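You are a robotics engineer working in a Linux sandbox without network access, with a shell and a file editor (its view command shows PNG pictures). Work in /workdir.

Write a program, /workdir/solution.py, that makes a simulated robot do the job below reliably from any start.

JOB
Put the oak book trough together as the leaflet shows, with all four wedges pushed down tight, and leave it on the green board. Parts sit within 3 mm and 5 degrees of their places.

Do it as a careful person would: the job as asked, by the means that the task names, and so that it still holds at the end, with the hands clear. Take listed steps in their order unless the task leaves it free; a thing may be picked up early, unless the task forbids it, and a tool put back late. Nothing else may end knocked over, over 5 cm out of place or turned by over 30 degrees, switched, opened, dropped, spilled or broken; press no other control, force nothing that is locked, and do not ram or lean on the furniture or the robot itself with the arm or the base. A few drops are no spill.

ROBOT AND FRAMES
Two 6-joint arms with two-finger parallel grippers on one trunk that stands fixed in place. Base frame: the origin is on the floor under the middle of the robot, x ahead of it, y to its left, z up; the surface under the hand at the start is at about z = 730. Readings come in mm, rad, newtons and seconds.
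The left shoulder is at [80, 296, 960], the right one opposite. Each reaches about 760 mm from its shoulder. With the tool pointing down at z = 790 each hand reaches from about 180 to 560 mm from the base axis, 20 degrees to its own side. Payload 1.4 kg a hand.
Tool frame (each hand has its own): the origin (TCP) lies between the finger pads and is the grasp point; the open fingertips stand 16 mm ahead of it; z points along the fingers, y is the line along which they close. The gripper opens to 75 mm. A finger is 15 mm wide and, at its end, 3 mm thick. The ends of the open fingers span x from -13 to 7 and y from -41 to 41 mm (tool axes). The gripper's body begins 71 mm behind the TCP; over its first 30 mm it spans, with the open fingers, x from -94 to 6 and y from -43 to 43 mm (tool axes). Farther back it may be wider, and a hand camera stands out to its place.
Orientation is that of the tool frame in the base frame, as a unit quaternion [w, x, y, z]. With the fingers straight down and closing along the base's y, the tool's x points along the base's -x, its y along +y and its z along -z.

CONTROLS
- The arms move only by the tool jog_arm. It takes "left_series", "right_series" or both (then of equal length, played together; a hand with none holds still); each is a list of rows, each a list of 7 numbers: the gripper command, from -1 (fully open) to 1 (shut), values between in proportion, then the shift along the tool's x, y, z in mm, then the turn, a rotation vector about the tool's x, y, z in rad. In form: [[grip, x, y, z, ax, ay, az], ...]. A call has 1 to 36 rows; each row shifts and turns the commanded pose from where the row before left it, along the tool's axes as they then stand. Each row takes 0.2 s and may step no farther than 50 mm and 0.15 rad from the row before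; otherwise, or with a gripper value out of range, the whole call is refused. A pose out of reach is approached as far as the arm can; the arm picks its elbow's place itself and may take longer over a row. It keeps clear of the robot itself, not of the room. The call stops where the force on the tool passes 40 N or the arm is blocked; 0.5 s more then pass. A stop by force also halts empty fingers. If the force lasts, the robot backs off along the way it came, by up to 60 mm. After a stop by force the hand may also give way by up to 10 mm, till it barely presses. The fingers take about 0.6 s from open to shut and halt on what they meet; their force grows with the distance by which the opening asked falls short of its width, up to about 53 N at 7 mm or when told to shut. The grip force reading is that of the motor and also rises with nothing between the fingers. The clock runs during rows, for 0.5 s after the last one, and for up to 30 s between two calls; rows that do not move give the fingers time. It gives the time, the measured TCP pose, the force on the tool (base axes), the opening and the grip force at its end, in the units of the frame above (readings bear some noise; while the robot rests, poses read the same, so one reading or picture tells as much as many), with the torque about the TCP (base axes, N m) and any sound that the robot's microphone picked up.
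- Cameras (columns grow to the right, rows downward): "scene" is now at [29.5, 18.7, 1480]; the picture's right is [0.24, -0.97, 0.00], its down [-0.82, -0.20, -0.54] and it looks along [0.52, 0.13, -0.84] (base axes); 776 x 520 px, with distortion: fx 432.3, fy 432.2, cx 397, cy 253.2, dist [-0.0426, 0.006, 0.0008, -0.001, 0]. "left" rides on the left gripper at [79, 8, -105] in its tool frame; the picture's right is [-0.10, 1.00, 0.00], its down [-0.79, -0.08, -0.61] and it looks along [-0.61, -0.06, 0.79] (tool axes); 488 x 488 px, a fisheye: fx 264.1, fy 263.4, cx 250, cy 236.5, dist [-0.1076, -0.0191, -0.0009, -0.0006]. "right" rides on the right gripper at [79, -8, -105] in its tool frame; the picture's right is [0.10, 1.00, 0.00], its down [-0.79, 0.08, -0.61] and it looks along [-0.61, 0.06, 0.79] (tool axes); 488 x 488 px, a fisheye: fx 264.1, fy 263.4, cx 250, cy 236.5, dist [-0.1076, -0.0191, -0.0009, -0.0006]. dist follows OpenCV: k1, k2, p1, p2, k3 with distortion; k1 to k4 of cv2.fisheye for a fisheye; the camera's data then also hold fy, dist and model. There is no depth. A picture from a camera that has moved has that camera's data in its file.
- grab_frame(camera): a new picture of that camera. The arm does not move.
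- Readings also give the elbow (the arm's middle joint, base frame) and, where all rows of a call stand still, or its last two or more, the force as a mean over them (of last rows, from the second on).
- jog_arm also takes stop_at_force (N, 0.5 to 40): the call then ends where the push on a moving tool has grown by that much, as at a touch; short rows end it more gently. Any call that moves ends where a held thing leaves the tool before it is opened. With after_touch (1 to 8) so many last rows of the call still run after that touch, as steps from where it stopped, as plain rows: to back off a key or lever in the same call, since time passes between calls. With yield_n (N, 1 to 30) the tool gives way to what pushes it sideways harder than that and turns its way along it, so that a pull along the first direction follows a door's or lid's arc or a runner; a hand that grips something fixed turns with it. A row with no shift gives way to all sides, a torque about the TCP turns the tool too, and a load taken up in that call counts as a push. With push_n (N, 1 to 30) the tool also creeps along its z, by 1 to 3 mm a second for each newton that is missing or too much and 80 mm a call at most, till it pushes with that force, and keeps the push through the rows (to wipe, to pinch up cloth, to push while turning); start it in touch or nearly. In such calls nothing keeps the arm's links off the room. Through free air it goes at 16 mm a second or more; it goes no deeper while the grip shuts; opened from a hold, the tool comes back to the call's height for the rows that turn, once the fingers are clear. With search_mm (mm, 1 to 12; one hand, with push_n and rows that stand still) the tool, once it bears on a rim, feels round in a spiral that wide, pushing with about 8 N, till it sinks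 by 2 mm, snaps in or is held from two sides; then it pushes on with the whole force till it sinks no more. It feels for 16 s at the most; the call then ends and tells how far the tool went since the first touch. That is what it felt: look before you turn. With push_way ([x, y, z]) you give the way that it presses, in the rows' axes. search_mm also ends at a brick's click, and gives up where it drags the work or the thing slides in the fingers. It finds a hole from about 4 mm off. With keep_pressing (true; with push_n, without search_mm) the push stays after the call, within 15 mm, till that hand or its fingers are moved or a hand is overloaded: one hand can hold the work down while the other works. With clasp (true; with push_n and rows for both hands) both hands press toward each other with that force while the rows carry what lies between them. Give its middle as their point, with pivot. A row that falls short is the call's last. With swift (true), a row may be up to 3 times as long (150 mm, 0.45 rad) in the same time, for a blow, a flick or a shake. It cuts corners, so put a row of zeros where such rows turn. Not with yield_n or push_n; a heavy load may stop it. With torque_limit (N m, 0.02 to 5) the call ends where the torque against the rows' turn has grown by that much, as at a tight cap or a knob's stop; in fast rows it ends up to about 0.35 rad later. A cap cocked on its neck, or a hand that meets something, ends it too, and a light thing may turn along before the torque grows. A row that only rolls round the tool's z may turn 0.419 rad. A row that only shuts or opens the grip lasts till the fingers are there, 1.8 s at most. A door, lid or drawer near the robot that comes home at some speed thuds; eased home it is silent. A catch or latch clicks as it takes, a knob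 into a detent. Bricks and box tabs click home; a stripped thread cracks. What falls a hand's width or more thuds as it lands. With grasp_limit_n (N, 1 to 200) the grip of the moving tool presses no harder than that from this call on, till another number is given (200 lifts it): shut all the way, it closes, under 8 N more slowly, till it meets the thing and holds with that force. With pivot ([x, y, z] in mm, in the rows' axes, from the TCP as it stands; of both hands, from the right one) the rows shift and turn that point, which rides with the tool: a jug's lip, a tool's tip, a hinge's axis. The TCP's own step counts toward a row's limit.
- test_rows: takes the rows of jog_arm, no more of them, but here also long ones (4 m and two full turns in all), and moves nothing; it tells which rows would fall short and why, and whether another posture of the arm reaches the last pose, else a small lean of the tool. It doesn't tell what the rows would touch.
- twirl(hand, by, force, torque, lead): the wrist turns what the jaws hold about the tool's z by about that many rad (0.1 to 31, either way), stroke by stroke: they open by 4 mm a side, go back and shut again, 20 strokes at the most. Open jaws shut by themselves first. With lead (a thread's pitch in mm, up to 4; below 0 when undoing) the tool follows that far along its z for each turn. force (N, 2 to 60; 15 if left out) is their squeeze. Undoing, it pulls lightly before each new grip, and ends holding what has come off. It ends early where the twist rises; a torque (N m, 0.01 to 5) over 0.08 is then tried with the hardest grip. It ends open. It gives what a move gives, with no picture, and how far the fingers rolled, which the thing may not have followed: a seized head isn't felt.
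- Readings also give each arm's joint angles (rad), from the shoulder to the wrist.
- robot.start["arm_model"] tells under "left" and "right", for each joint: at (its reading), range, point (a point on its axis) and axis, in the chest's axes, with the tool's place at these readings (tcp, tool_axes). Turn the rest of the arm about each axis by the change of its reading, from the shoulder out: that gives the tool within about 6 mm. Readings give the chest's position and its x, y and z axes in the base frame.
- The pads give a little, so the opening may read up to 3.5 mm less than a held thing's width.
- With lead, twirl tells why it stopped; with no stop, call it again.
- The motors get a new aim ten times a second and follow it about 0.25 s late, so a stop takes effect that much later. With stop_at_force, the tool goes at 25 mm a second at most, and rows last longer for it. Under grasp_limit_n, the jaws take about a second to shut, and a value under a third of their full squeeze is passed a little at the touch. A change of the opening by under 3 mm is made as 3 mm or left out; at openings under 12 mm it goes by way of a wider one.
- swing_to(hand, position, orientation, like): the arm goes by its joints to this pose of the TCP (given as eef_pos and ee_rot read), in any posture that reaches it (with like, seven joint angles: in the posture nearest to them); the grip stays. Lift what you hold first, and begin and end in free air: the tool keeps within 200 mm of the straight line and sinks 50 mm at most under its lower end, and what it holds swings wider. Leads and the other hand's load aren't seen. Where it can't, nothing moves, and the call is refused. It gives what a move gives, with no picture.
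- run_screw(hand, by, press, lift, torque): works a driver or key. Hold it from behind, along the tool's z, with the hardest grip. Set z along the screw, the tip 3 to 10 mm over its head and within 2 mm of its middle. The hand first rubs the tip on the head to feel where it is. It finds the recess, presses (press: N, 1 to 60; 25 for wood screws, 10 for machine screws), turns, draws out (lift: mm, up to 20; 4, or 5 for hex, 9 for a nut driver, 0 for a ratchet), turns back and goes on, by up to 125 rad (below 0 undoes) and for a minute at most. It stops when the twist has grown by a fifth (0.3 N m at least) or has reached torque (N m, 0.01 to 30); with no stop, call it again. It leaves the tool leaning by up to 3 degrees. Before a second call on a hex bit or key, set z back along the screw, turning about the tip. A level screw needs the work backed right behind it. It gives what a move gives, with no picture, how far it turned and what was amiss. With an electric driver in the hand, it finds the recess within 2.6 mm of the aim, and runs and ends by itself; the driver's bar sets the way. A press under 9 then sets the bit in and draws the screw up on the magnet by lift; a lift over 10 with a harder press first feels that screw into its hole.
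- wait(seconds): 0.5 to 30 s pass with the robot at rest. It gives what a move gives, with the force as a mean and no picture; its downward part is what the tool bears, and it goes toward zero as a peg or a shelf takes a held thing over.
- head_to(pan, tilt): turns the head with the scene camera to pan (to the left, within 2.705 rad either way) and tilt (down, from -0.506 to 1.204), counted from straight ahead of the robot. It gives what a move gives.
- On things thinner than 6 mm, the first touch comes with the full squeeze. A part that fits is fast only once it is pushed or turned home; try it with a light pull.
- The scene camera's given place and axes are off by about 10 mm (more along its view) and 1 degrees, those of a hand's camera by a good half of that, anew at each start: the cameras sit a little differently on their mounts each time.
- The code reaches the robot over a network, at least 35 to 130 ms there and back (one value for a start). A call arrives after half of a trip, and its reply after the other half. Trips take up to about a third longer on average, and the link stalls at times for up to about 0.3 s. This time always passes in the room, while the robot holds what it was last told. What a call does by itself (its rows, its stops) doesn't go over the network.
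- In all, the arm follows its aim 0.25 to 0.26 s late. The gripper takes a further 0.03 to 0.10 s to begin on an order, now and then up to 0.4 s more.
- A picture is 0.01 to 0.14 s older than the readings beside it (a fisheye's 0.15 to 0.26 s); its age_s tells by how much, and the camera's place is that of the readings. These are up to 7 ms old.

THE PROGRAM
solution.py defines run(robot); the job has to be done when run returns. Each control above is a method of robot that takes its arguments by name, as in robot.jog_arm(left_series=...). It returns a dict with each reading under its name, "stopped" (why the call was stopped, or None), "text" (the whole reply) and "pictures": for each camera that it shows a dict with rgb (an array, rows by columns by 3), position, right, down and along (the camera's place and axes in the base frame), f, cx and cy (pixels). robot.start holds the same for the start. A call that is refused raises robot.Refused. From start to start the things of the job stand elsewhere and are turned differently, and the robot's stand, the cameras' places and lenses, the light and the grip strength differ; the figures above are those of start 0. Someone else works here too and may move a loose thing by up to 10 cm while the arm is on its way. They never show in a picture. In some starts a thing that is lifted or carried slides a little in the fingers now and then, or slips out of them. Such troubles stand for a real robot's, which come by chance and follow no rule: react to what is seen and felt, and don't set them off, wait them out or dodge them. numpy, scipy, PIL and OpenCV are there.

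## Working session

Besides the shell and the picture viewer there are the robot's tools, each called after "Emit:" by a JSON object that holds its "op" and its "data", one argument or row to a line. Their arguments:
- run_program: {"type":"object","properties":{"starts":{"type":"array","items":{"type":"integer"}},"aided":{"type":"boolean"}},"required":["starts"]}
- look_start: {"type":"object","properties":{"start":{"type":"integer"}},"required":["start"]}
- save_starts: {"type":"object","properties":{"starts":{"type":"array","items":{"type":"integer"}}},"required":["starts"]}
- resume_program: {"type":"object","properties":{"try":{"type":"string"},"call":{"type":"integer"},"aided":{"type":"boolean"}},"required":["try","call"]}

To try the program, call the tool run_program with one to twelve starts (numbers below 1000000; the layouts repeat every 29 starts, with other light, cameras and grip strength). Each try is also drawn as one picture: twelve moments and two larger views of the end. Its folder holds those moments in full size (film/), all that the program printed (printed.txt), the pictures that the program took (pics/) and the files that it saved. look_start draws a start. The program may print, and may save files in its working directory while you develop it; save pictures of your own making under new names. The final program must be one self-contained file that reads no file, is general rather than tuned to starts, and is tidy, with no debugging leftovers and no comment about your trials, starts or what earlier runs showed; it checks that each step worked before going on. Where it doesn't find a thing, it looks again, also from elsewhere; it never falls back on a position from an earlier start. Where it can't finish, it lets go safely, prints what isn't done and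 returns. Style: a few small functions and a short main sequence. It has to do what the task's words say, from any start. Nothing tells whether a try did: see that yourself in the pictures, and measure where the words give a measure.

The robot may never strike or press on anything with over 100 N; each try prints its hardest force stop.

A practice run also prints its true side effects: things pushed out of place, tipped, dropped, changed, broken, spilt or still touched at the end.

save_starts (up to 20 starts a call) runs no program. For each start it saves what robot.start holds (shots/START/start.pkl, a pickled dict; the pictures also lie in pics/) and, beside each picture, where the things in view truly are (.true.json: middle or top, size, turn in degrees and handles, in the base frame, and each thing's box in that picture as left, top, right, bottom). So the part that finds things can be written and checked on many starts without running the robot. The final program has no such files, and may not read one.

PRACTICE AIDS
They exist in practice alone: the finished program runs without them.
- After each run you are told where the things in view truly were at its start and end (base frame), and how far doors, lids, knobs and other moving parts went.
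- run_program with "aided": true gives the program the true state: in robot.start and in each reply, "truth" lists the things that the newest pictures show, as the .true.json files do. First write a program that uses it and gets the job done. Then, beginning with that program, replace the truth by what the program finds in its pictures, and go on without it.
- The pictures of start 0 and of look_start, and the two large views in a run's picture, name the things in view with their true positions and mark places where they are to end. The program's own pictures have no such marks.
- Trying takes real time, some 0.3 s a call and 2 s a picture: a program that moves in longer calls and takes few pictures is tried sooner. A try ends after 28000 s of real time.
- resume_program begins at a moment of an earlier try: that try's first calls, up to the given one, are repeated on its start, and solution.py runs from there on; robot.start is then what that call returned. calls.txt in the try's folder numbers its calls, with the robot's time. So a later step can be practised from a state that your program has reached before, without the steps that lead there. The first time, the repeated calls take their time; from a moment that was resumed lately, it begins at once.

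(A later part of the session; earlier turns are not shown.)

Emit:
{"op": "run_program", "data": {
  "starts": [151,152,163,164,165,166,167,168,169,170,171,172],
  "aided": true
}}

```text
start 151: the program ran to its end; ended at 894 s after 716 calls; force stops 0; side effects: none; picture: runs/045_start151/film.png
truly, at the start (base frame, mm): green board top [397.0, 122.0, 740.0], turned -90.0 degrees; trough shelf middle [432.0, 122.0, 749.0], turned -90.0 degrees; trough rail middle [292.0, 122.0, 762.0], turned -90.0 degrees; trough end middle [427.0, 367.0, 808.0], turned -90.0 degrees; dark wedge middle [338.0, -213.0, 777.0], turned -90.0 degrees; dark wedge middle [378.0, -213.0, 777.0], turned -90.0 degrees; trough end middle [428.0, -123.0, 808.0], turned -90.0 degrees; dark wedge middle [418.0, -213.0, 777.0], turned -90.0 degrees; dark wedge middle [458.0, -213.0, 777.0], turned -90.0 degrees; turned knob middle [525.0, -512.0, 923.0], turned -90.0 degrees; book trough parts board middle [397.0, 122.0, 735.0], turned -90.0 degrees; spindle middle [525.0, -559.0, 826.0], turned -90.0 degrees; top rail middle [525.0, -630.0, 896.0], turned -90.0 degrees; split spindle middle [514.0, -435.0, 812.0], turned -90.0 degrees; spindle middle [525.0, -606.0, 826.0], turned -90.0 degrees; spindle middle [525.0, -653.0, 826.0], turned -90.0 degrees
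truly, at the end (base frame, mm): trough shelf middle [371.0, 103.0, 779.0], turned -83.0 degrees; trough rail middle [437.0, 111.0, 845.0], turned -83.0 degrees; trough end middle [378.0, 224.0, 808.0], turned -83.0 degrees; dark wedge middle [355.0, 237.0, 775.0], turned -83.0 degrees; dark wedge middle [421.0, 245.0, 841.0], turned -83.0 degrees; trough end middle [406.0, -12.0, 808.0], turned -83.0 degrees; dark wedge middle [387.0, -30.0, 776.0], turned -83.0 degrees; dark wedge middle [453.0, -22.0, 842.0], turned -83.0 degrees; turned knob middle [525.0, -512.0, 923.0], turned -90.0 degrees; split spindle middle [514.0, -435.0, 812.0], turned -90.0 degrees; spindle middle [525.0, -559.0, 826.0], turned -90.0 degrees; top rail middle [525.0, -630.0, 896.0], turned -90.0 degrees; spindle middle [525.0, -606.0, 826.0], turned -90.0 degrees; split spindle middle [566.0, -435.0, 812.0], turned 10.0 degrees; wedge block middle [398.0, -220.0, 755.0], turned -98.0 degrees; spindle middle [525.0, -653.0, 826.0], turned -90.0 degrees
The trough is together and wedged.

start 152: the program ran to its end; ended at 1068 s after 838 calls; force stops 0; side effects: none; picture: runs/045_start152/film.png
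truly, at the start (base frame, mm): green board top [435.0, 4.0, 740.0], turned -89.0 degrees; trough shelf middle [470.0, 5.0, 749.0], turned -89.0 degrees; trough rail middle [330.0, 2.0, 762.0], turned -89.0 degrees; trough end middle [460.0, 250.0, 808.0], turned -89.0 degrees; dark wedge middle [381.0, -332.0, 777.0], turned -89.0 degrees; dark wedge middle [421.0, -331.0, 777.0], turned -89.0 degrees; trough end middle [469.0, -240.0, 808.0], turned -89.0 degrees; dark wedge middle [461.0, -330.0, 777.0], turned -89.0 degrees; dark wedge middle [501.0, -330.0, 777.0], turned -89.0 degrees; book trough parts board middle [435.0, 4.0, 735.0], turned -89.0 degrees; wedge block middle [441.0, -331.0, 755.0], turned -89.0 degrees; book trough leaflet middle [760.0, 54.0, 863.0], turned -78.0 degrees
truly, at the end (base frame, mm): trough shelf middle [385.0, 78.0, 779.0], turned -81.0 degrees; trough rail middle [451.0, 88.0, 845.0], turned -81.0 degrees; trough end middle [388.0, 199.0, 808.0], turned -81.0 degrees; dark wedge middle [365.0, 211.0, 776.0], turned -81.0 degrees; dark wedge middle [430.0, 221.0, 841.0], turned -81.0 degrees; trough end middle [425.0, -36.0, 808.0], turned -81.0 degrees; dark wedge middle [406.0, -55.0, 776.0], turned -81.0 degrees; dark wedge middle [471.0, -44.0, 842.0], turned -81.0 degrees; wedge block middle [442.0, -331.0, 755.0], turned -89.0 degrees; split spindle middle [564.0, -585.0, 812.0], turned -90.0 degrees; turned knob middle [575.0, -662.0, 923.0], turned -90.0 degrees; split spindle middle [616.0, -585.0, 812.0], turned 10.0 degrees; spindle block middle [590.0, -585.0, 741.0], turned -90.0 degrees; spindle middle [575.0, -710.0, 826.0], turned -90.0 degrees
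While putting the rail on: the end has slid in the left hand
The trough is together and wedged.

start 163: the program ran to its end; ended at 825 s after 665 calls; force stops 0; side effects: none; picture: runs/045_start163/film.png
truly, at the start (base frame, mm): green board top [475.0, 84.0, 740.0], turned -89.0 degrees; trough shelf middle [510.0, 85.0, 749.0], turned -89.0 degrees; trough rail middle [370.0, 82.0, 762.0], turned -89.0 degrees; trough end middle [500.0, 330.0, 808.0], turned -89.0 degrees; dark wedge middle [421.0, -252.0, 777.0], turned -89.0 degrees; dark wedge middle [461.0, -251.0, 777.0], turned -89.0 degrees; trough end middle [509.0, -160.0, 808.0], turned -89.0 degrees; dark wedge middle [501.0, -250.0, 777.0], turned -89.0 degrees; dark wedge middle [541.0, -249.0, 777.0], turned -89.0 degrees; book trough parts board middle [475.0, 84.0, 735.0], turned -89.0 degrees; turned knob middle [625.0, -612.0, 923.0], turned -90.0 degrees; wedge block middle [481.0, -251.0, 755.0], turned -89.0 degrees; split spindle middle [614.0, -535.0, 812.0], turned -90.0 degrees; spindle middle [625.0, -660.0, 826.0], turned -90.0 degrees
truly, at the end (base frame, mm): green board top [475.0, 84.0, 740.0], turned -89.0 degrees; trough shelf middle [404.0, 46.0, 779.0], turned -90.0 degrees; trough rail middle [470.0, 46.0, 845.0], turned -90.0 degrees; trough end middle [425.0, 165.0, 808.0], turned -90.0 degrees; dark wedge middle [404.0, 180.0, 776.0], turned -90.0 degrees; dark wedge middle [470.0, 180.0, 841.0], turned -90.0 degrees; trough end middle [426.0, -73.0, 808.0], turned -90.0 degrees; dark wedge middle [405.0, -89.0, 775.0], turned -90.0 degrees; dark wedge middle [470.0, -88.0, 842.0], turned -90.0 degrees; wedge block middle [463.0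, -255.0, 755.0], turned -97.0 degrees; turned knob middle [625.0, -612.0, 923.0], turned -90.0 degrees; split spindle middle [614.0, -535.0, 812.0], turned -90.0 degrees; split spindle middle [666.0, -535.0, 812.0], turned 10.0 degrees; spindle middle [625.0, -660.0, 826.0], turned -90.0 degrees
The trough is together and wedged.

start 164: the program ran to its end; ended at 857 s after 709 calls; force stops 0; side effects: none; picture: runs/045_start164/film.png
truly, at the start (base frame, mm): green board top [439.0, 127.0, 740.0], turned -89.0 degrees; trough shelf middle [474.0, 127.0, 749.0], turned -89.0 degrees; trough rail middle [334.0, 126.0, 762.0], turned -89.0 degrees; trough end middle [467.0, 372.0, 808.0], turned -89.0 degrees; dark wedge middle [383.0, -209.0, 777.0], turned -89.0 degrees; dark wedge middle [423.0, -208.0, 777.0], turned -89.0 degrees; trough end middle [472.0, -118.0, 808.0], turned -89.0 degrees; dark wedge middle [463.0, -208.0, 777.0], turned -89.0 degrees; dark wedge middle [503.0, -208.0, 777.0], turned -89.0 degrees; book trough parts board middle [439.0, 127.0, 735.0], turned -89.0 degrees; turned knob middle [575.0, -562.0, 923.0], turned -90.0 degrees; split spindle middle [564.0, -485.0, 812.0], turned -90.0 degrees; wedge block middle [443.0, -208.0, 755.0], turned -89.0 degrees; spindle middle [575.0, -609.0, 826.0], turned -90.0 degrees; split spindle middle [616.0, -485.0, 812.0], turned 10.0 degrees; top rail middle [575.0, -680.0, 896.0], turned -90.0 degrees
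truly, at the end (base frame, mm): green board top [439.0, 127.0, 740.0], turned -89.0 degrees; trough shelf middle [377.0, 63.0, 779.0], turned -80.0 degrees; trough rail middle [442.0, 75.0, 845.0], turned -80.0 degrees; trough end middle [376.0, 184.0, 808.0], turned -80.0 degrees; dark wedge middle [353.0, 195.0, 775.0], turned -80.0 degrees; dark wedge middle [417.0, 207.0, 842.0], turned -80.0 degrees; trough end middle [419.0, -50.0, 808.0], turned -80.0 degrees; dark wedge middle [401.0, -69.0, 776.0], turned -80.0 degrees; dark wedge middle [466.0, -57.0, 842.0], turned -80.0 degrees; turned knob middle [575.0, -562.0, 923.0], turned -90.0 degrees; split spindle middle [564.0, -485.0, 812.0], turned -90.0 degrees; spindle middle [575.0, -609.0, 826.0], turned -90.0 degrees; split spindle middle [616.0, -485.0, 812.0], turned 10.0 degrees; wedge block middle [443.0, -209.0, 755.0], turned -90.0 degrees; top rail middle [575.0, -680.0, 896.0], turned -90.0 degrees; spindle middle [575.0, -656.0, 826.0], turned -90.0 degrees
The trough is together and wedged.

start 165: the program ran to its end; ended at 911 s after 727 calls; force stops 0; side effects: none; picture: runs/045_start165/film.png
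truly, at the start (base frame, mm): green board top [393.0, 1.0, 740.0], turned -90.0 degrees; trough shelf middle [428.0, 1.0, 749.0], turned -90.0 degrees; trough rail middle [288.0, 0.0, 762.0], turned -90.0 degrees; trough end middle [421.0, 246.0, 808.0], turned -90.0 degrees; dark wedge middle [336.0, -335.0, 777.0], turned -90.0 degrees; dark wedge middle [376.0, -334.0, 777.0], turned -90.0 degrees; trough end middle [425.0, -244.0, 808.0], turned -90.0 degrees; dark wedge middle [416.0, -334.0, 777.0], turned -90.0 degrees; dark wedge middle [456.0, -334.0, 777.0], turned -90.0 degrees; wedge block middle [396.0, -334.0, 755.0], turned -90.0 degrees; book trough parts board middle [393.0, 1.0, 735.0], turned -90.0 degrees; split spindle middle [514.0, -535.0, 812.0], turned -90.0 degrees; split spindle middle [566.0, -535.0, 812.0], turned 10.0 degrees; spindle block middle [540.0, -535.0, 741.0], turned -90.0 degrees; turned knob middle [525.0, -612.0, 923.0], turned -90.0 degrees
truly, at the end (base frame, mm): trough shelf middle [342.0, 43.0, 779.0], turned -90.0 degrees; trough rail middle [408.0, 43.0, 845.0], turned -90.0 degrees; trough end middle [362.0, 162.0, 808.0], turned -90.0 degrees; dark wedge middle [341.0, 177.0, 775.0], turned -90.0 degrees; dark wedge middle [407.0, 178.0, 841.0], turned -90.0 degrees; trough end middle [364.0, -76.0, 808.0], turned -90.0 degrees; dark wedge middle [342.0, -92.0, 776.0], turned -90.0 degrees; dark wedge middle [408.0, -91.0, 842.0], turned -90.0 degrees; turned knob middle [525.0, -612.0, 923.0], turned -90.0 degrees; wedge block middle [398.0, -334.0, 755.0], turned -89.0 degrees; split spindle middle [514.0, -535.0, 812.0], turned -90.0 degrees; split spindle middle [566.0, -535.0, 812.0], turned 10.0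 degrees; spindle middle [525.0, -660.0, 826.0], turned -90.0 degrees; spindle block middle [540.0, -535.0, 741.0], turned -90.0 degrees; top rail middle [525.0, -730.0, 896.0], turned -90.0 degrees; spindle middle [525.0, -707.0, 826.0], turned -90.0 degrees
The trough is together and wedged.

start 166: the program ran to its end; ended at 828 s after 668 calls; force stops 0; side effects: none; picture: runs/045_start166/film.png
truly, at the start (base frame, mm): green board top [481.0, 29.0, 740.0], turned -90.0 degrees; trough shelf middle [516.0, 29.0, 749.0], turned -90.0 degrees; trough rail middle [376.0, 30.0, 762.0], turned -90.0 degrees; trough end middle [512.0, 274.0, 808.0], turned -90.0 degrees; dark wedge middle [418.0, -305.0, 777.0], turned -90.0 degrees; dark wedge middle [458.0, -306.0, 777.0], turned -90.0 degrees; trough end middle [509.0, -216.0, 808.0], turned -90.0 degrees; dark wedge middle [498.0, -306.0, 777.0], turned -90.0 degrees; dark wedge middle [538.0, -306.0, 777.0], turned -90.0 degrees; book trough parts board middle [481.0, 29.0, 735.0], turned -90.0 degrees; turned knob middle [625.0, -662.0, 923.0], turned -90.0 degrees; split spindle middle [614.0, -585.0, 812.0], turned -90.0 degrees; wedge block middle [478.0, -306.0, 755.0], turned -90.0 degrees; spindle middle [625.0, -710.0, 826.0], turned -90.0 degrees; split spindle middle [666.0, -585.0, 812.0], turned 10.0 degrees; top rail middle [625.0, -780.0, 896.0], turned -90.0 degrees
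truly, at the end (base frame, mm): green board top [481.0, 29.0, 740.0], turned -90.0 degrees; trough shelf middle [359.0, 32.0, 779.0], turned -91.0 degrees; trough rail middle [425.0, 31.0, 845.0], turned -91.0 degrees; trough end middle [383.0, 151.0, 808.0], turned -91.0 degrees; dark wedge middle [362.0, 166.0, 775.0], turned -91.0 degrees; dark wedge middle [428.0, 165.0, 842.0], turned -91.0 degrees; trough end middle [378.0, -87.0, 808.0], turned -91.0 degrees; dark wedge middle [357.0, -102.0, 776.0], turned -91.0 degrees; dark wedge middle [423.0, -104.0, 842.0], turned -91.0 degrees; wedge block middle [472.0, -306.0, 755.0], turned -91.0 degrees; split spindle middle [614.0, -585.0, 812.0], turned -90.0 degrees; turned knob middle [625.0, -662.0, 923.0], turned -90.0 degrees; split spindle middle [666.0, -585.0, 812.0], turned 10.0 degrees
The trough is together and wedged.

start 167: the program ran to its end; ended at 893 s after 709 calls; force stops 0; side effects: none; picture: runs/045_start167/film.png
truly, at the start (base frame, mm): green board top [492.0, -42.0, 740.0], turned -91.0 degrees; trough shelf middle [527.0, -42.0, 749.0], turned -91.0 degrees; trough rail middle [387.0, -40.0, 762.0], turned -91.0 degrees; trough end middle [525.0, 203.0, 808.0], turned -91.0 degrees; dark wedge middle [427.0, -376.0, 777.0], turned -91.0 degrees; dark wedge middle [467.0, -376.0, 777.0], turned -91.0 degrees; trough end middle [518.0, -287.0, 808.0], turned -91.0 degrees; dark wedge middle [507.0, -377.0, 777.0], turned -91.0 degrees; dark wedge middle [547.0, -377.0, 777.0], turned -91.0 degrees; book trough parts board middle [492.0, -42.0, 735.0], turned -91.0 degrees; wedge block middle [487.0, -377.0, 755.0], turned -91.0 degrees; split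 spindle middle [614.0, -635.0, 812.0], turned -90.0 degrees; turned knob middle [625.0, -712.0, 923.0], turned -90.0 degrees; spindle middle [625.0, -760.0, 826.0], turned -90.0 degrees; split spindle middle [666.0, -635.0, 812.0], turned 10.0 degrees; spindle block middle [640.0, -635.0, 741.0], turned -90.0 degrees
truly, at the end (base frame, mm): green board top [492.0, -42.0, 740.0], turned -91.0 degrees; trough shelf middle [387.0, 16.0, 779.0], turned -93.0 degrees; trough rail middle [453.0, 13.0, 845.0], turned -93.0 degrees; trough end middle [414.0, 134.0, 808.0], turned -93.0 degrees; dark wedge middle [393.0, 151.0, 776.0], turned -93.0 degrees; dark wedge middle [459.0, 147.0, 841.0], turned -93.0 degrees; trough end middle [402.0, -103.0, 808.0], turned -93.0 degrees; dark wedge middle [380.0, -118.0, 776.0], turned -93.0 degrees; dark wedge middle [446.0, -121.0, 841.0], turned -93.0 degrees; wedge block middle [481.0, -375.0, 755.0], turned -91.0 degrees; split spindle middle [614.0, -635.0, 812.0], turned -90.0 degrees; turned knob middle [625.0, -712.0, 923.0], turned -90.0 degrees
The trough is together and wedged.

start 168: the program ran to its end; ended at 939 s after 734 calls; force stops 0; side effects: none; picture: runs/045_start168/film.png
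truly, at the start (base frame, mm): green board top [526.0, 162.0, 740.0], turned -90.0 degrees; trough shelf middle [561.0, 162.0, 749.0], turned -90.0 degrees; trough rail middle [421.0, 162.0, 762.0], turned -90.0 degrees; trough end middle [555.0, 407.0, 808.0], turned -90.0 degrees; dark wedge middle [468.0, -173.0, 777.0], turned -90.0 degrees; dark wedge middle [508.0, -173.0, 777.0], turned -90.0 degrees; trough end middle [558.0, -83.0, 808.0], turned -90.0 degrees; dark wedge middle [548.0, -173.0, 777.0], turned -90.0 degrees; dark wedge middle [588.0, -172.0, 777.0], turned -90.0 degrees; turned knob middle [675.0, -512.0, 923.0], turned -90.0 degrees; book trough parts board middle [526.0, 162.0, 735.0], turned -90.0 degrees; split spindle middle [664.0, -435.0, 812.0], turned -90.0 degrees; spindle middle [675.0, -560.0, 826.0], turned -90.0 degrees; top rail middle [675.0, -630.0, 896.0], turned -90.0 degrees; spindle middle [675.0, -607.0, 826.0], turned -90.0 degrees; spindle middle [675.0, -654.0, 826.0], turned -90.0 degrees
truly, at the end (base frame, mm): green board top [526.0, 162.0, 740.0], turned -90.0 degrees; trough shelf middle [406.0, 104.0, 779.0], turned -91.0 degrees; trough rail middle [472.0, 103.0, 845.0], turned -91.0 degrees; trough end middle [428.0, 223.0, 808.0], turned -91.0 degrees; dark wedge middle [408.0, 239.0, 776.0], turned -91.0 degrees; dark wedge middle [474.0, 238.0, 842.0], turned -91.0 degrees; trough end middle [424.0, -15.0, 808.0], turned -91.0 degrees; dark wedge middle [403.0, -30.0, 776.0], turned -91.0 degrees; dark wedge middle [469.0, -31.0, 842.0], turned -91.0 degrees; turned knob middle [675.0, -512.0, 923.0], turned -90.0 degrees; split spindle middle [664.0, -435.0, 812.0], turned -90.0 degrees; wedge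 block middle [527.0, -175.0, 755.0], turned -90.0 degrees; spindle middle [675.0, -560.0, 826.0], turned -90.0 degrees; top rail middle [675.0, -630.0, 896.0], turned -90.0 degrees; book trough parts board middle [526.0, 162.0, 735.0], turned -90.0 degrees
The trough is together and wedged.

start 169: the program ran to its end; ended at 909 s after 722 calls; force stops 0; side effects: none; picture: runs/045_start169/film.png
truly, at the start (base frame, mm): green board top [431.0, 126.0, 740.0], turned -88.0 degrees; trough shelf middle [466.0, 127.0, 749.0], turned -88.0 degrees; trough rail middle [326.0, 122.0, 762.0], turned -88.0 degrees; trough end middle [452.0, 372.0, 808.0], turned -88.0 degrees; dark wedge middle [383.0, -211.0, 777.0], turned -88.0 degrees; dark wedge middle [423.0, -210.0, 777.0], turned -88.0 degrees; trough end middle [470.0, -118.0, 808.0], turned -88.0 degrees; dark wedge middle [463.0, -208.0, 777.0], turned -88.0 degrees; dark wedge middle [503.0, -207.0, 777.0], turned -88.0 degrees; book trough parts board middle [431.0, 126.0, 735.0], turned -88.0 degrees; turned knob middle [575.0, -562.0, 923.0], turned -90.0 degrees; split spindle middle [564.0, -485.0, 812.0], turned -90.0 degrees; wedge block middle [443.0, -209.0, 755.0], turned -88.0 degrees; spindle middle [575.0, -610.0, 826.0], turned -90.0 degrees; split spindle middle [616.0, -485.0, 812.0], turned 10.0 degrees; top rail middle [575.0, -680.0, 896.0], turned -90.0 degrees
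truly, at the end (base frame, mm): green board top [431.0, 126.0, 740.0], turned -88.0 degrees; trough shelf middle [360.0, 64.0, 779.0], turned -88.0 degrees; trough rail middle [426.0, 66.0, 845.0], turned -88.0 degrees; trough end middle [377.0, 183.0, 808.0], turned -88.0 degrees; dark wedge middle [355.0, 198.0, 776.0], turned -88.0 degrees; dark wedge middle [421.0, 200.0, 841.0], turned -88.0 degrees; trough end middle [385.0, -55.0, 808.0], turned -88.0 degrees; dark wedge middle [364.0, -71.0, 776.0], turned -88.0 degrees; dark wedge middle [430.0, -69.0, 841.0], turned -88.0 degrees; turned knob middle [575.0, -562.0, 923.0], turned -90.0 degrees; split spindle middle [564.0, -485.0, 812.0], turned -90.0 degrees; wedge block middle [429.0, -193.0, 755.0], turned -87.0 degrees; spindle middle [575.0, -610.0, 826.0], turned -90.0 degrees; split spindle middle [616.0, -485.0, 812.0], turned 10.0 degrees; top rail middle [575.0, -680.0, 896.0], turned -90.0 degrees; spindle middle [575.0, -657.0, 826.0], turned -90.0 degrees
The trough is together and wedged.

start 170: the program ran to its end; ended at 1094 s after 832 calls; force stops 0; side effects: none; picture: runs/045_start170/film.png
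truly, at the start (base frame, mm): green board top [481.0, -55.0, 740.0], turned -90.0 degrees; trough shelf middle [516.0, -55.0, 749.0], turned -90.0 degrees; trough rail middle [376.0, -56.0, 762.0], turned -90.0 degrees; trough end middle [511.0, 190.0, 808.0], turned -90.0 degrees; dark wedge middle [422.0, -391.0, 777.0], turned -90.0 degrees; dark wedge middle [462.0, -390.0, 777.0], turned -90.0 degrees; trough end middle [512.0, -300.0, 808.0], turned -90.0 degrees; dark wedge middle [502.0, -390.0, 777.0], turned -90.0 degrees; dark wedge middle [542.0, -390.0, 777.0], turned -90.0 degrees; book trough parts board middle [481.0, -55.0, 735.0], turned -90.0 degrees; wedge block middle [482.0, -390.0, 755.0], turned -90.0 degrees; turned knob middle [625.0, -662.0, 923.0], turned -90.0 degrees; split spindle middle [614.0, -585.0, 812.0], turned -90.0 degrees; spindle middle [625.0, -710.0, 826.0], turned -90.0 degrees; top rail middle [625.0, -780.0, 896.0], turned -90.0 degrees; spindle middle [625.0, -757.0, 826.0], turned -90.0 degrees
truly, at the end (base frame, mm): green board top [481.0, -55.0, 740.0], turned -90.0 degrees; trough shelf middle [423.0, 23.0, 779.0], turned -91.0 degrees; trough rail middle [489.0, 21.0, 845.0], turned -91.0 degrees; trough end middle [447.0, 141.0, 808.0], turned -91.0 degrees; dark wedge middle [426.0, 157.0, 776.0], turned -91.0 degrees; dark wedge middle [492.0, 156.0, 842.0], turned -91.0 degrees; trough end middle [441.0, -97.0, 808.0], turned -91.0 degrees; dark wedge middle [419.0, -112.0, 776.0], turned -91.0 degrees; dark wedge middle [486.0, -113.0, 842.0], turned -91.0 degrees; wedge block middle [433.0, -374.0, 755.0], turned -114.0 degrees; split spindle middle [614.0, -585.0, 812.0], turned -90.0 degrees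; turned knob middle [625.0, -662.0, 923.0], turned -90.0 degrees
While wedging the rail on the left: the wedge has moved
While wedging the rail on the left: the wedge was not found
While wedging the rail on the left: the wedge was not found
While wedging the rail on the left: the wedge was not found
While wedging the rail on the left: the wedge was not found
While wedging the rail on the left: the wedge was not found
Stopped: wedging the rail on the left fails again and again
Not done: wedging the rail on the left; putting the wedge block back

start 171: the program ran to its end; ended at 980 s after 762 calls; force stops 0; side effects: none; picture: runs/045_start171/film.png
truly, at the start (base frame, mm): green board top [526.0, 117.0, 740.0], turned -89.0 degrees; trough shelf middle [561.0, 118.0, 749.0], turned -89.0 degrees; trough rail middle [421.0, 115.0, 762.0], turned -89.0 degrees; trough end middle [551.0, 363.0, 808.0], turned -89.0 degrees; dark wedge middle [472.0, -219.0, 777.0], turned -89.0 degrees; dark wedge middle [512.0, -218.0, 777.0], turned -89.0 degrees; trough end middle [560.0, -127.0, 808.0], turned -89.0 degrees; dark wedge middle [552.0, -217.0, 777.0], turned -89.0 degrees; dark wedge middle [592.0, -217.0, 777.0], turned -89.0 degrees; book trough parts board middle [526.0, 117.0, 735.0], turned -89.0 degrees; turned knob middle [675.0, -562.0, 923.0], turned -90.0 degrees; wedge block middle [532.0, -218.0, 755.0], turned -89.0 degrees; split spindle middle [664.0, -485.0, 812.0], turned -90.0 degrees
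truly, at the end (base frame, mm): green board top [526.0, 117.0, 740.0], turned -89.0 degrees; trough shelf middle [440.0, 81.0, 779.0], turned -91.0 degrees; trough rail middle [506.0, 80.0, 845.0], turned -91.0 degrees; trough end middle [463.0, 199.0, 808.0], turned -91.0 degrees; dark wedge middle [442.0, 215.0, 776.0], turned -91.0 degrees; dark wedge middle [508.0, 214.0, 841.0], turned -91.0 degrees; trough end middle [460.0, -39.0, 808.0], turned -91.0 degrees; dark wedge middle [438.0, -54.0, 776.0], turned -91.0 degrees; dark wedge middle [504.0, -55.0, 842.0], turned -91.0 degrees; turned knob middle [675.0, -562.0, 923.0], turned -90.0 degrees; wedge block middle [531.0, -219.0, 755.0], turned -89.0 degrees; split spindle middle [664.0, -485.0, 812.0], turned -90.0 degrees
The trough is together and wedged.

start 172: the program ran to its end; ended at 851 s after 699 calls; force stops 0; side effects: none; picture: runs/045_start172/film.png
truly, at the start (base frame, mm): green board top [392.0, 65.0, 740.0], turned -90.0 degrees; trough shelf middle [427.0, 65.0, 749.0], turned -90.0 degrees; trough rail middle [287.0, 64.0, 762.0], turned -90.0 degrees; trough end middle [422.0, 310.0, 808.0], turned -90.0 degrees; dark wedge middle [333.0, -271.0, 777.0], turned -90.0 degrees; dark wedge middle [373.0, -270.0, 777.0], turned -90.0 degrees; trough end middle [423.0, -180.0, 808.0], turned -90.0 degrees; dark wedge middle [413.0, -270.0, 777.0], turned -90.0 degrees; dark wedge middle [453.0, -270.0, 777.0], turned -90.0 degrees; book trough parts board middle [392.0, 65.0, 735.0], turned -90.0 degrees; turned knob middle [525.0, -612.0, 923.0], turned -90.0 degrees; split spindle middle [514.0, -535.0, 812.0], turned -90.0 degrees; wedge block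 middle [393.0, -270.0, 755.0], turned -90.0 degrees; split spindle middle [566.0, -535.0, 812.0], turned 10.0 degrees; spindle middle [525.0, -659.0, 826.0], turned -90.0 degrees; spindle block middle [540.0, -535.0, 741.0], turned -90.0 degrees
truly, at the end (base frame, mm): trough shelf middle [383.0, 101.0, 779.0], turned -81.0 degrees; trough rail middle [449.0, 111.0, 845.0], turned -81.0 degrees; trough end middle [386.0, 221.0, 808.0], turned -81.0 degrees; dark wedge middle [362.0, 233.0, 776.0], turned -81.0 degrees; dark wedge middle [427.0, 244.0, 842.0], turned -81.0 degrees; trough end middle [423.0, -14.0, 808.0], turned -81.0 degrees; dark wedge middle [404.0, -32.0, 776.0], turned -81.0 degrees; dark wedge middle [470.0, -22.0, 842.0], turned -81.0 degrees; turned knob middle [525.0, -612.0, 923.0], turned -90.0 degrees; wedge block middle [395.0, -277.0, 755.0], turned -97.0 degrees; split spindle middle [514.0, -535.0, 812.0], turned -90.0 degrees; split spindle middle [566.0, -535.0, 812.0], turned 10.0 degrees; spindle middle [525.0, -659.0, 826.0], turned -90.0 degrees; spindle block middle [540.0, -535.0, 741.0], turned -90.0 degrees; top rail middle [525.0, -730.0, 896.0], turned -90.0 degrees; spindle middle [525.0, -706.0, 826.0], turned -90.0 degrees
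The trough is together and wedged.
```

```bash
cd /workdir; ls runs | tail -15; tail -80 runs/045_start170/log.txt | cut -c1-220
```

```text
044_start160
044_start161
044_start162
045_start151
045_start152
045_start163
045_start164
045_start165
045_start166
045_start167
045_start168
045_start169
045_start170
045_start171
045_start172
    found False 0.00 [507.3  150.13 810.85  -3.13  -1.15  -2.12]
  choose viewpoints [ 377.75  282.21  930.     -0.95 -170.     -0.08] 0.75 (0.0s)
  look 179 t=971 (0.5s) 0.81 l[ 0.2 -1.4 -0.5 -0.1 -0.1  0.3] s0.93/98 r0.87/67 e0.78/74 e0.89/61
search wedge
    found False 0.00 [507.15 149.54 810.96  -3.14  -1.28  -2.25]
park left hand
  choose viewpoints [ 371.72 -257.75  930.     -0.95 -170.     -0.08] 0.53 (0.0s)
  look 180 t=980 (0.2s) 0.88 r[-0.2 -0.6 -0.5  0.1 -0.1 -0.2] s0.95/85 r0.90/78 e0.93/71 e0.74/91 b1.00/107 w0.75/12 w0.74/19
search wedge
    found False 0.00 [507.3  151.13 810.85  -3.23  -1.2   -2.11]
park right hand
  choose viewpoints [ 375.52   82.22  930.     -0.95 -170.     -0.08] 0.32 (0.0s)
  look 181 t=990 (0.2s) 0.89 l[ 1.1  2.1  0.5  0.3 -0.1 -0.1] s0.92/145 r0.94/82 e0.90/50 e0.91/75 b0.98/63
search wedge
    found False 0.00 [507.81 150.72 810.58  -3.43  -1.37  -2.29]
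park left hand
  choose viewpoints [ 372.39 -197.76  930.     -0.95 -170.     -0.08] 0.44 (0.0s)
  look 182 t=1001 (0.2s) 0.89 r[ 0.1  0.5  0.4 -0.2  0.1  0.2] s0.94/101 r0.95/75 e0.88/81 e0.88/56 b1.00/100 w1.00/11
search wedge
    found False 0.00 [507.57 150.83 811.04  -3.11  -1.2   -2.04]
park right hand
PRINT While wedging the rail on the left: the wedge was not found
recover True
park left hand
park right hand
find_again
search wedge
    found False 0.00 [507.45 150.18 810.95  -3.07  -1.39  -2.09]
  choose viewpoints [ 377.75  282.21  930.     -0.95 -170.     -0.08] 0.75 (0.0s)
  look 183 t=1013 (0.5s) 0.82 l[ 0.2 -2.2 -0.9 -0.3 -0.1  0.1] s0.91/98 r0.85/66 e0.80/76 e0.95/61
search wedge
    found False 0.00 [507.48 149.69 811.1   -3.1   -1.65  -2.26]
park left hand
  choose viewpoints [ 371.72 -257.75  930.     -0.95 -170.     -0.08] 0.53 (0.0s)
  look 184 t=1023 (0.2s) 0.86 r[-0.3 -0.5 -0.3  0.2 -0.  -0.1] s0.95/85 r0.94/79 e0.94/72 e0.74/93 b1.00/105 w0.42/12 w0.68/19
search wedge
    found False 0.00 [507.65 151.04 810.97  -3.19  -1.57  -2.13]
park right hand
  choose viewpoints [ 375.52   82.22  930.     -0.95 -170.     -0.08] 0.32 (0.0s)
  look 185 t=1033 (0.2s) 0.88 l[ 0.2  1.6  0.7  0.2 -0.  -0.3] s0.92/140 r0.92/77 e0.83/54 e0.84/74 b0.97/64
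search wedge
    found False 0.00 [508.01 150.63 810.64  -3.4   -1.71  -2.25]
park left hand
  choose viewpoints [ 372.39 -197.76  930.     -0.95 -170.     -0.08] 0.45 (0.0s)
  look 186 t=1044 (0.2s) 0.90 r[-0.1  0.6  0.3 -0.2 -0.  -0.1] s0.97/103 r0.96/77 e0.86/76 e0.80/56 b1.00/100 w0.73/11
search wedge
    found False 0.00 [507.58 151.19 811.09  -3.14  -1.63  -2.05]
park right hand
PRINT While wedging the rail on the left: the wedge was not found
recover True
park left hand
park right hand
find_again
search wedge
    found False 0.00 [507.73 150.11 810.98  -3.1   -1.79  -2.13]
  choose viewpoints [ 377.75  282.21  930.     -0.95 -170.     -0.08] 0.75 (0.0s)
  look 187 t=1056 (0.5s) 0.80 l[ 0.2 -1.6 -0.9 -0.2 -0.2  0.2] s0.91/96 r0.82/67 e0.77/75 e0.90/61
search wedge
    found False 0.00 [507.81 149.34 811.05  -3.09  -1.95  -2.33]
park left hand
  choose viewpoints [ 371.72 -257.75  930.     -0.95 -170.     -0.08] 0.52 (0.0s)
  look 188 t=1066 (0.2s) 0.86 r[ 0.1 -0.8 -0.2  0.1  0.  -0.1] s0.98/83 r0.91/77 e0.92/71 e0.75/92 b0.96/106 w0.91/11 w0.71/21
search wedge
    found False 0.00 [508.07 151.08 810.83  -3.22  -1.94  -2.18]
park right hand
  choose viewpoints [ 375.52   82.22  930.     -0.95 -170.     -0.08] 0.32 (0.0s)
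  look 189 t=1076 (0.2s) 0.90 l[ 0.8  2.3  0.5  0.3  0.  -0. ] s0.94/142 r0.91/81 e0.84/50 e0.87/78 b0.97/64
search wedge
    found False 0.00 [508.42 150.4  810.45  -3.47  -2.09  -2.35]
park left hand
  choose viewpoints [ 372.39 -197.76  930.     -0.95 -170.     -0.08] 0.45 (0.0s)
  look 190 t=1087 (0.2s) 0.90 r[-0.1  1.2  0.3 -0.   0.   0.3] s0.96/100 r0.96/75 e0.91/75 e0.89/55 b1.00/98 w0.91/11
search wedge
    found False 0.00 [508.18 150.84 811.    -3.15  -1.99  -2.11]
park right hand
PRINT While wedging the rail on the left: the wedge was not found
PRINT Stopped: wedging the rail on the left fails again and again
park right hand
park left hand
PRINT Not done: wedging the rail on the left; putting the wedge block back
```

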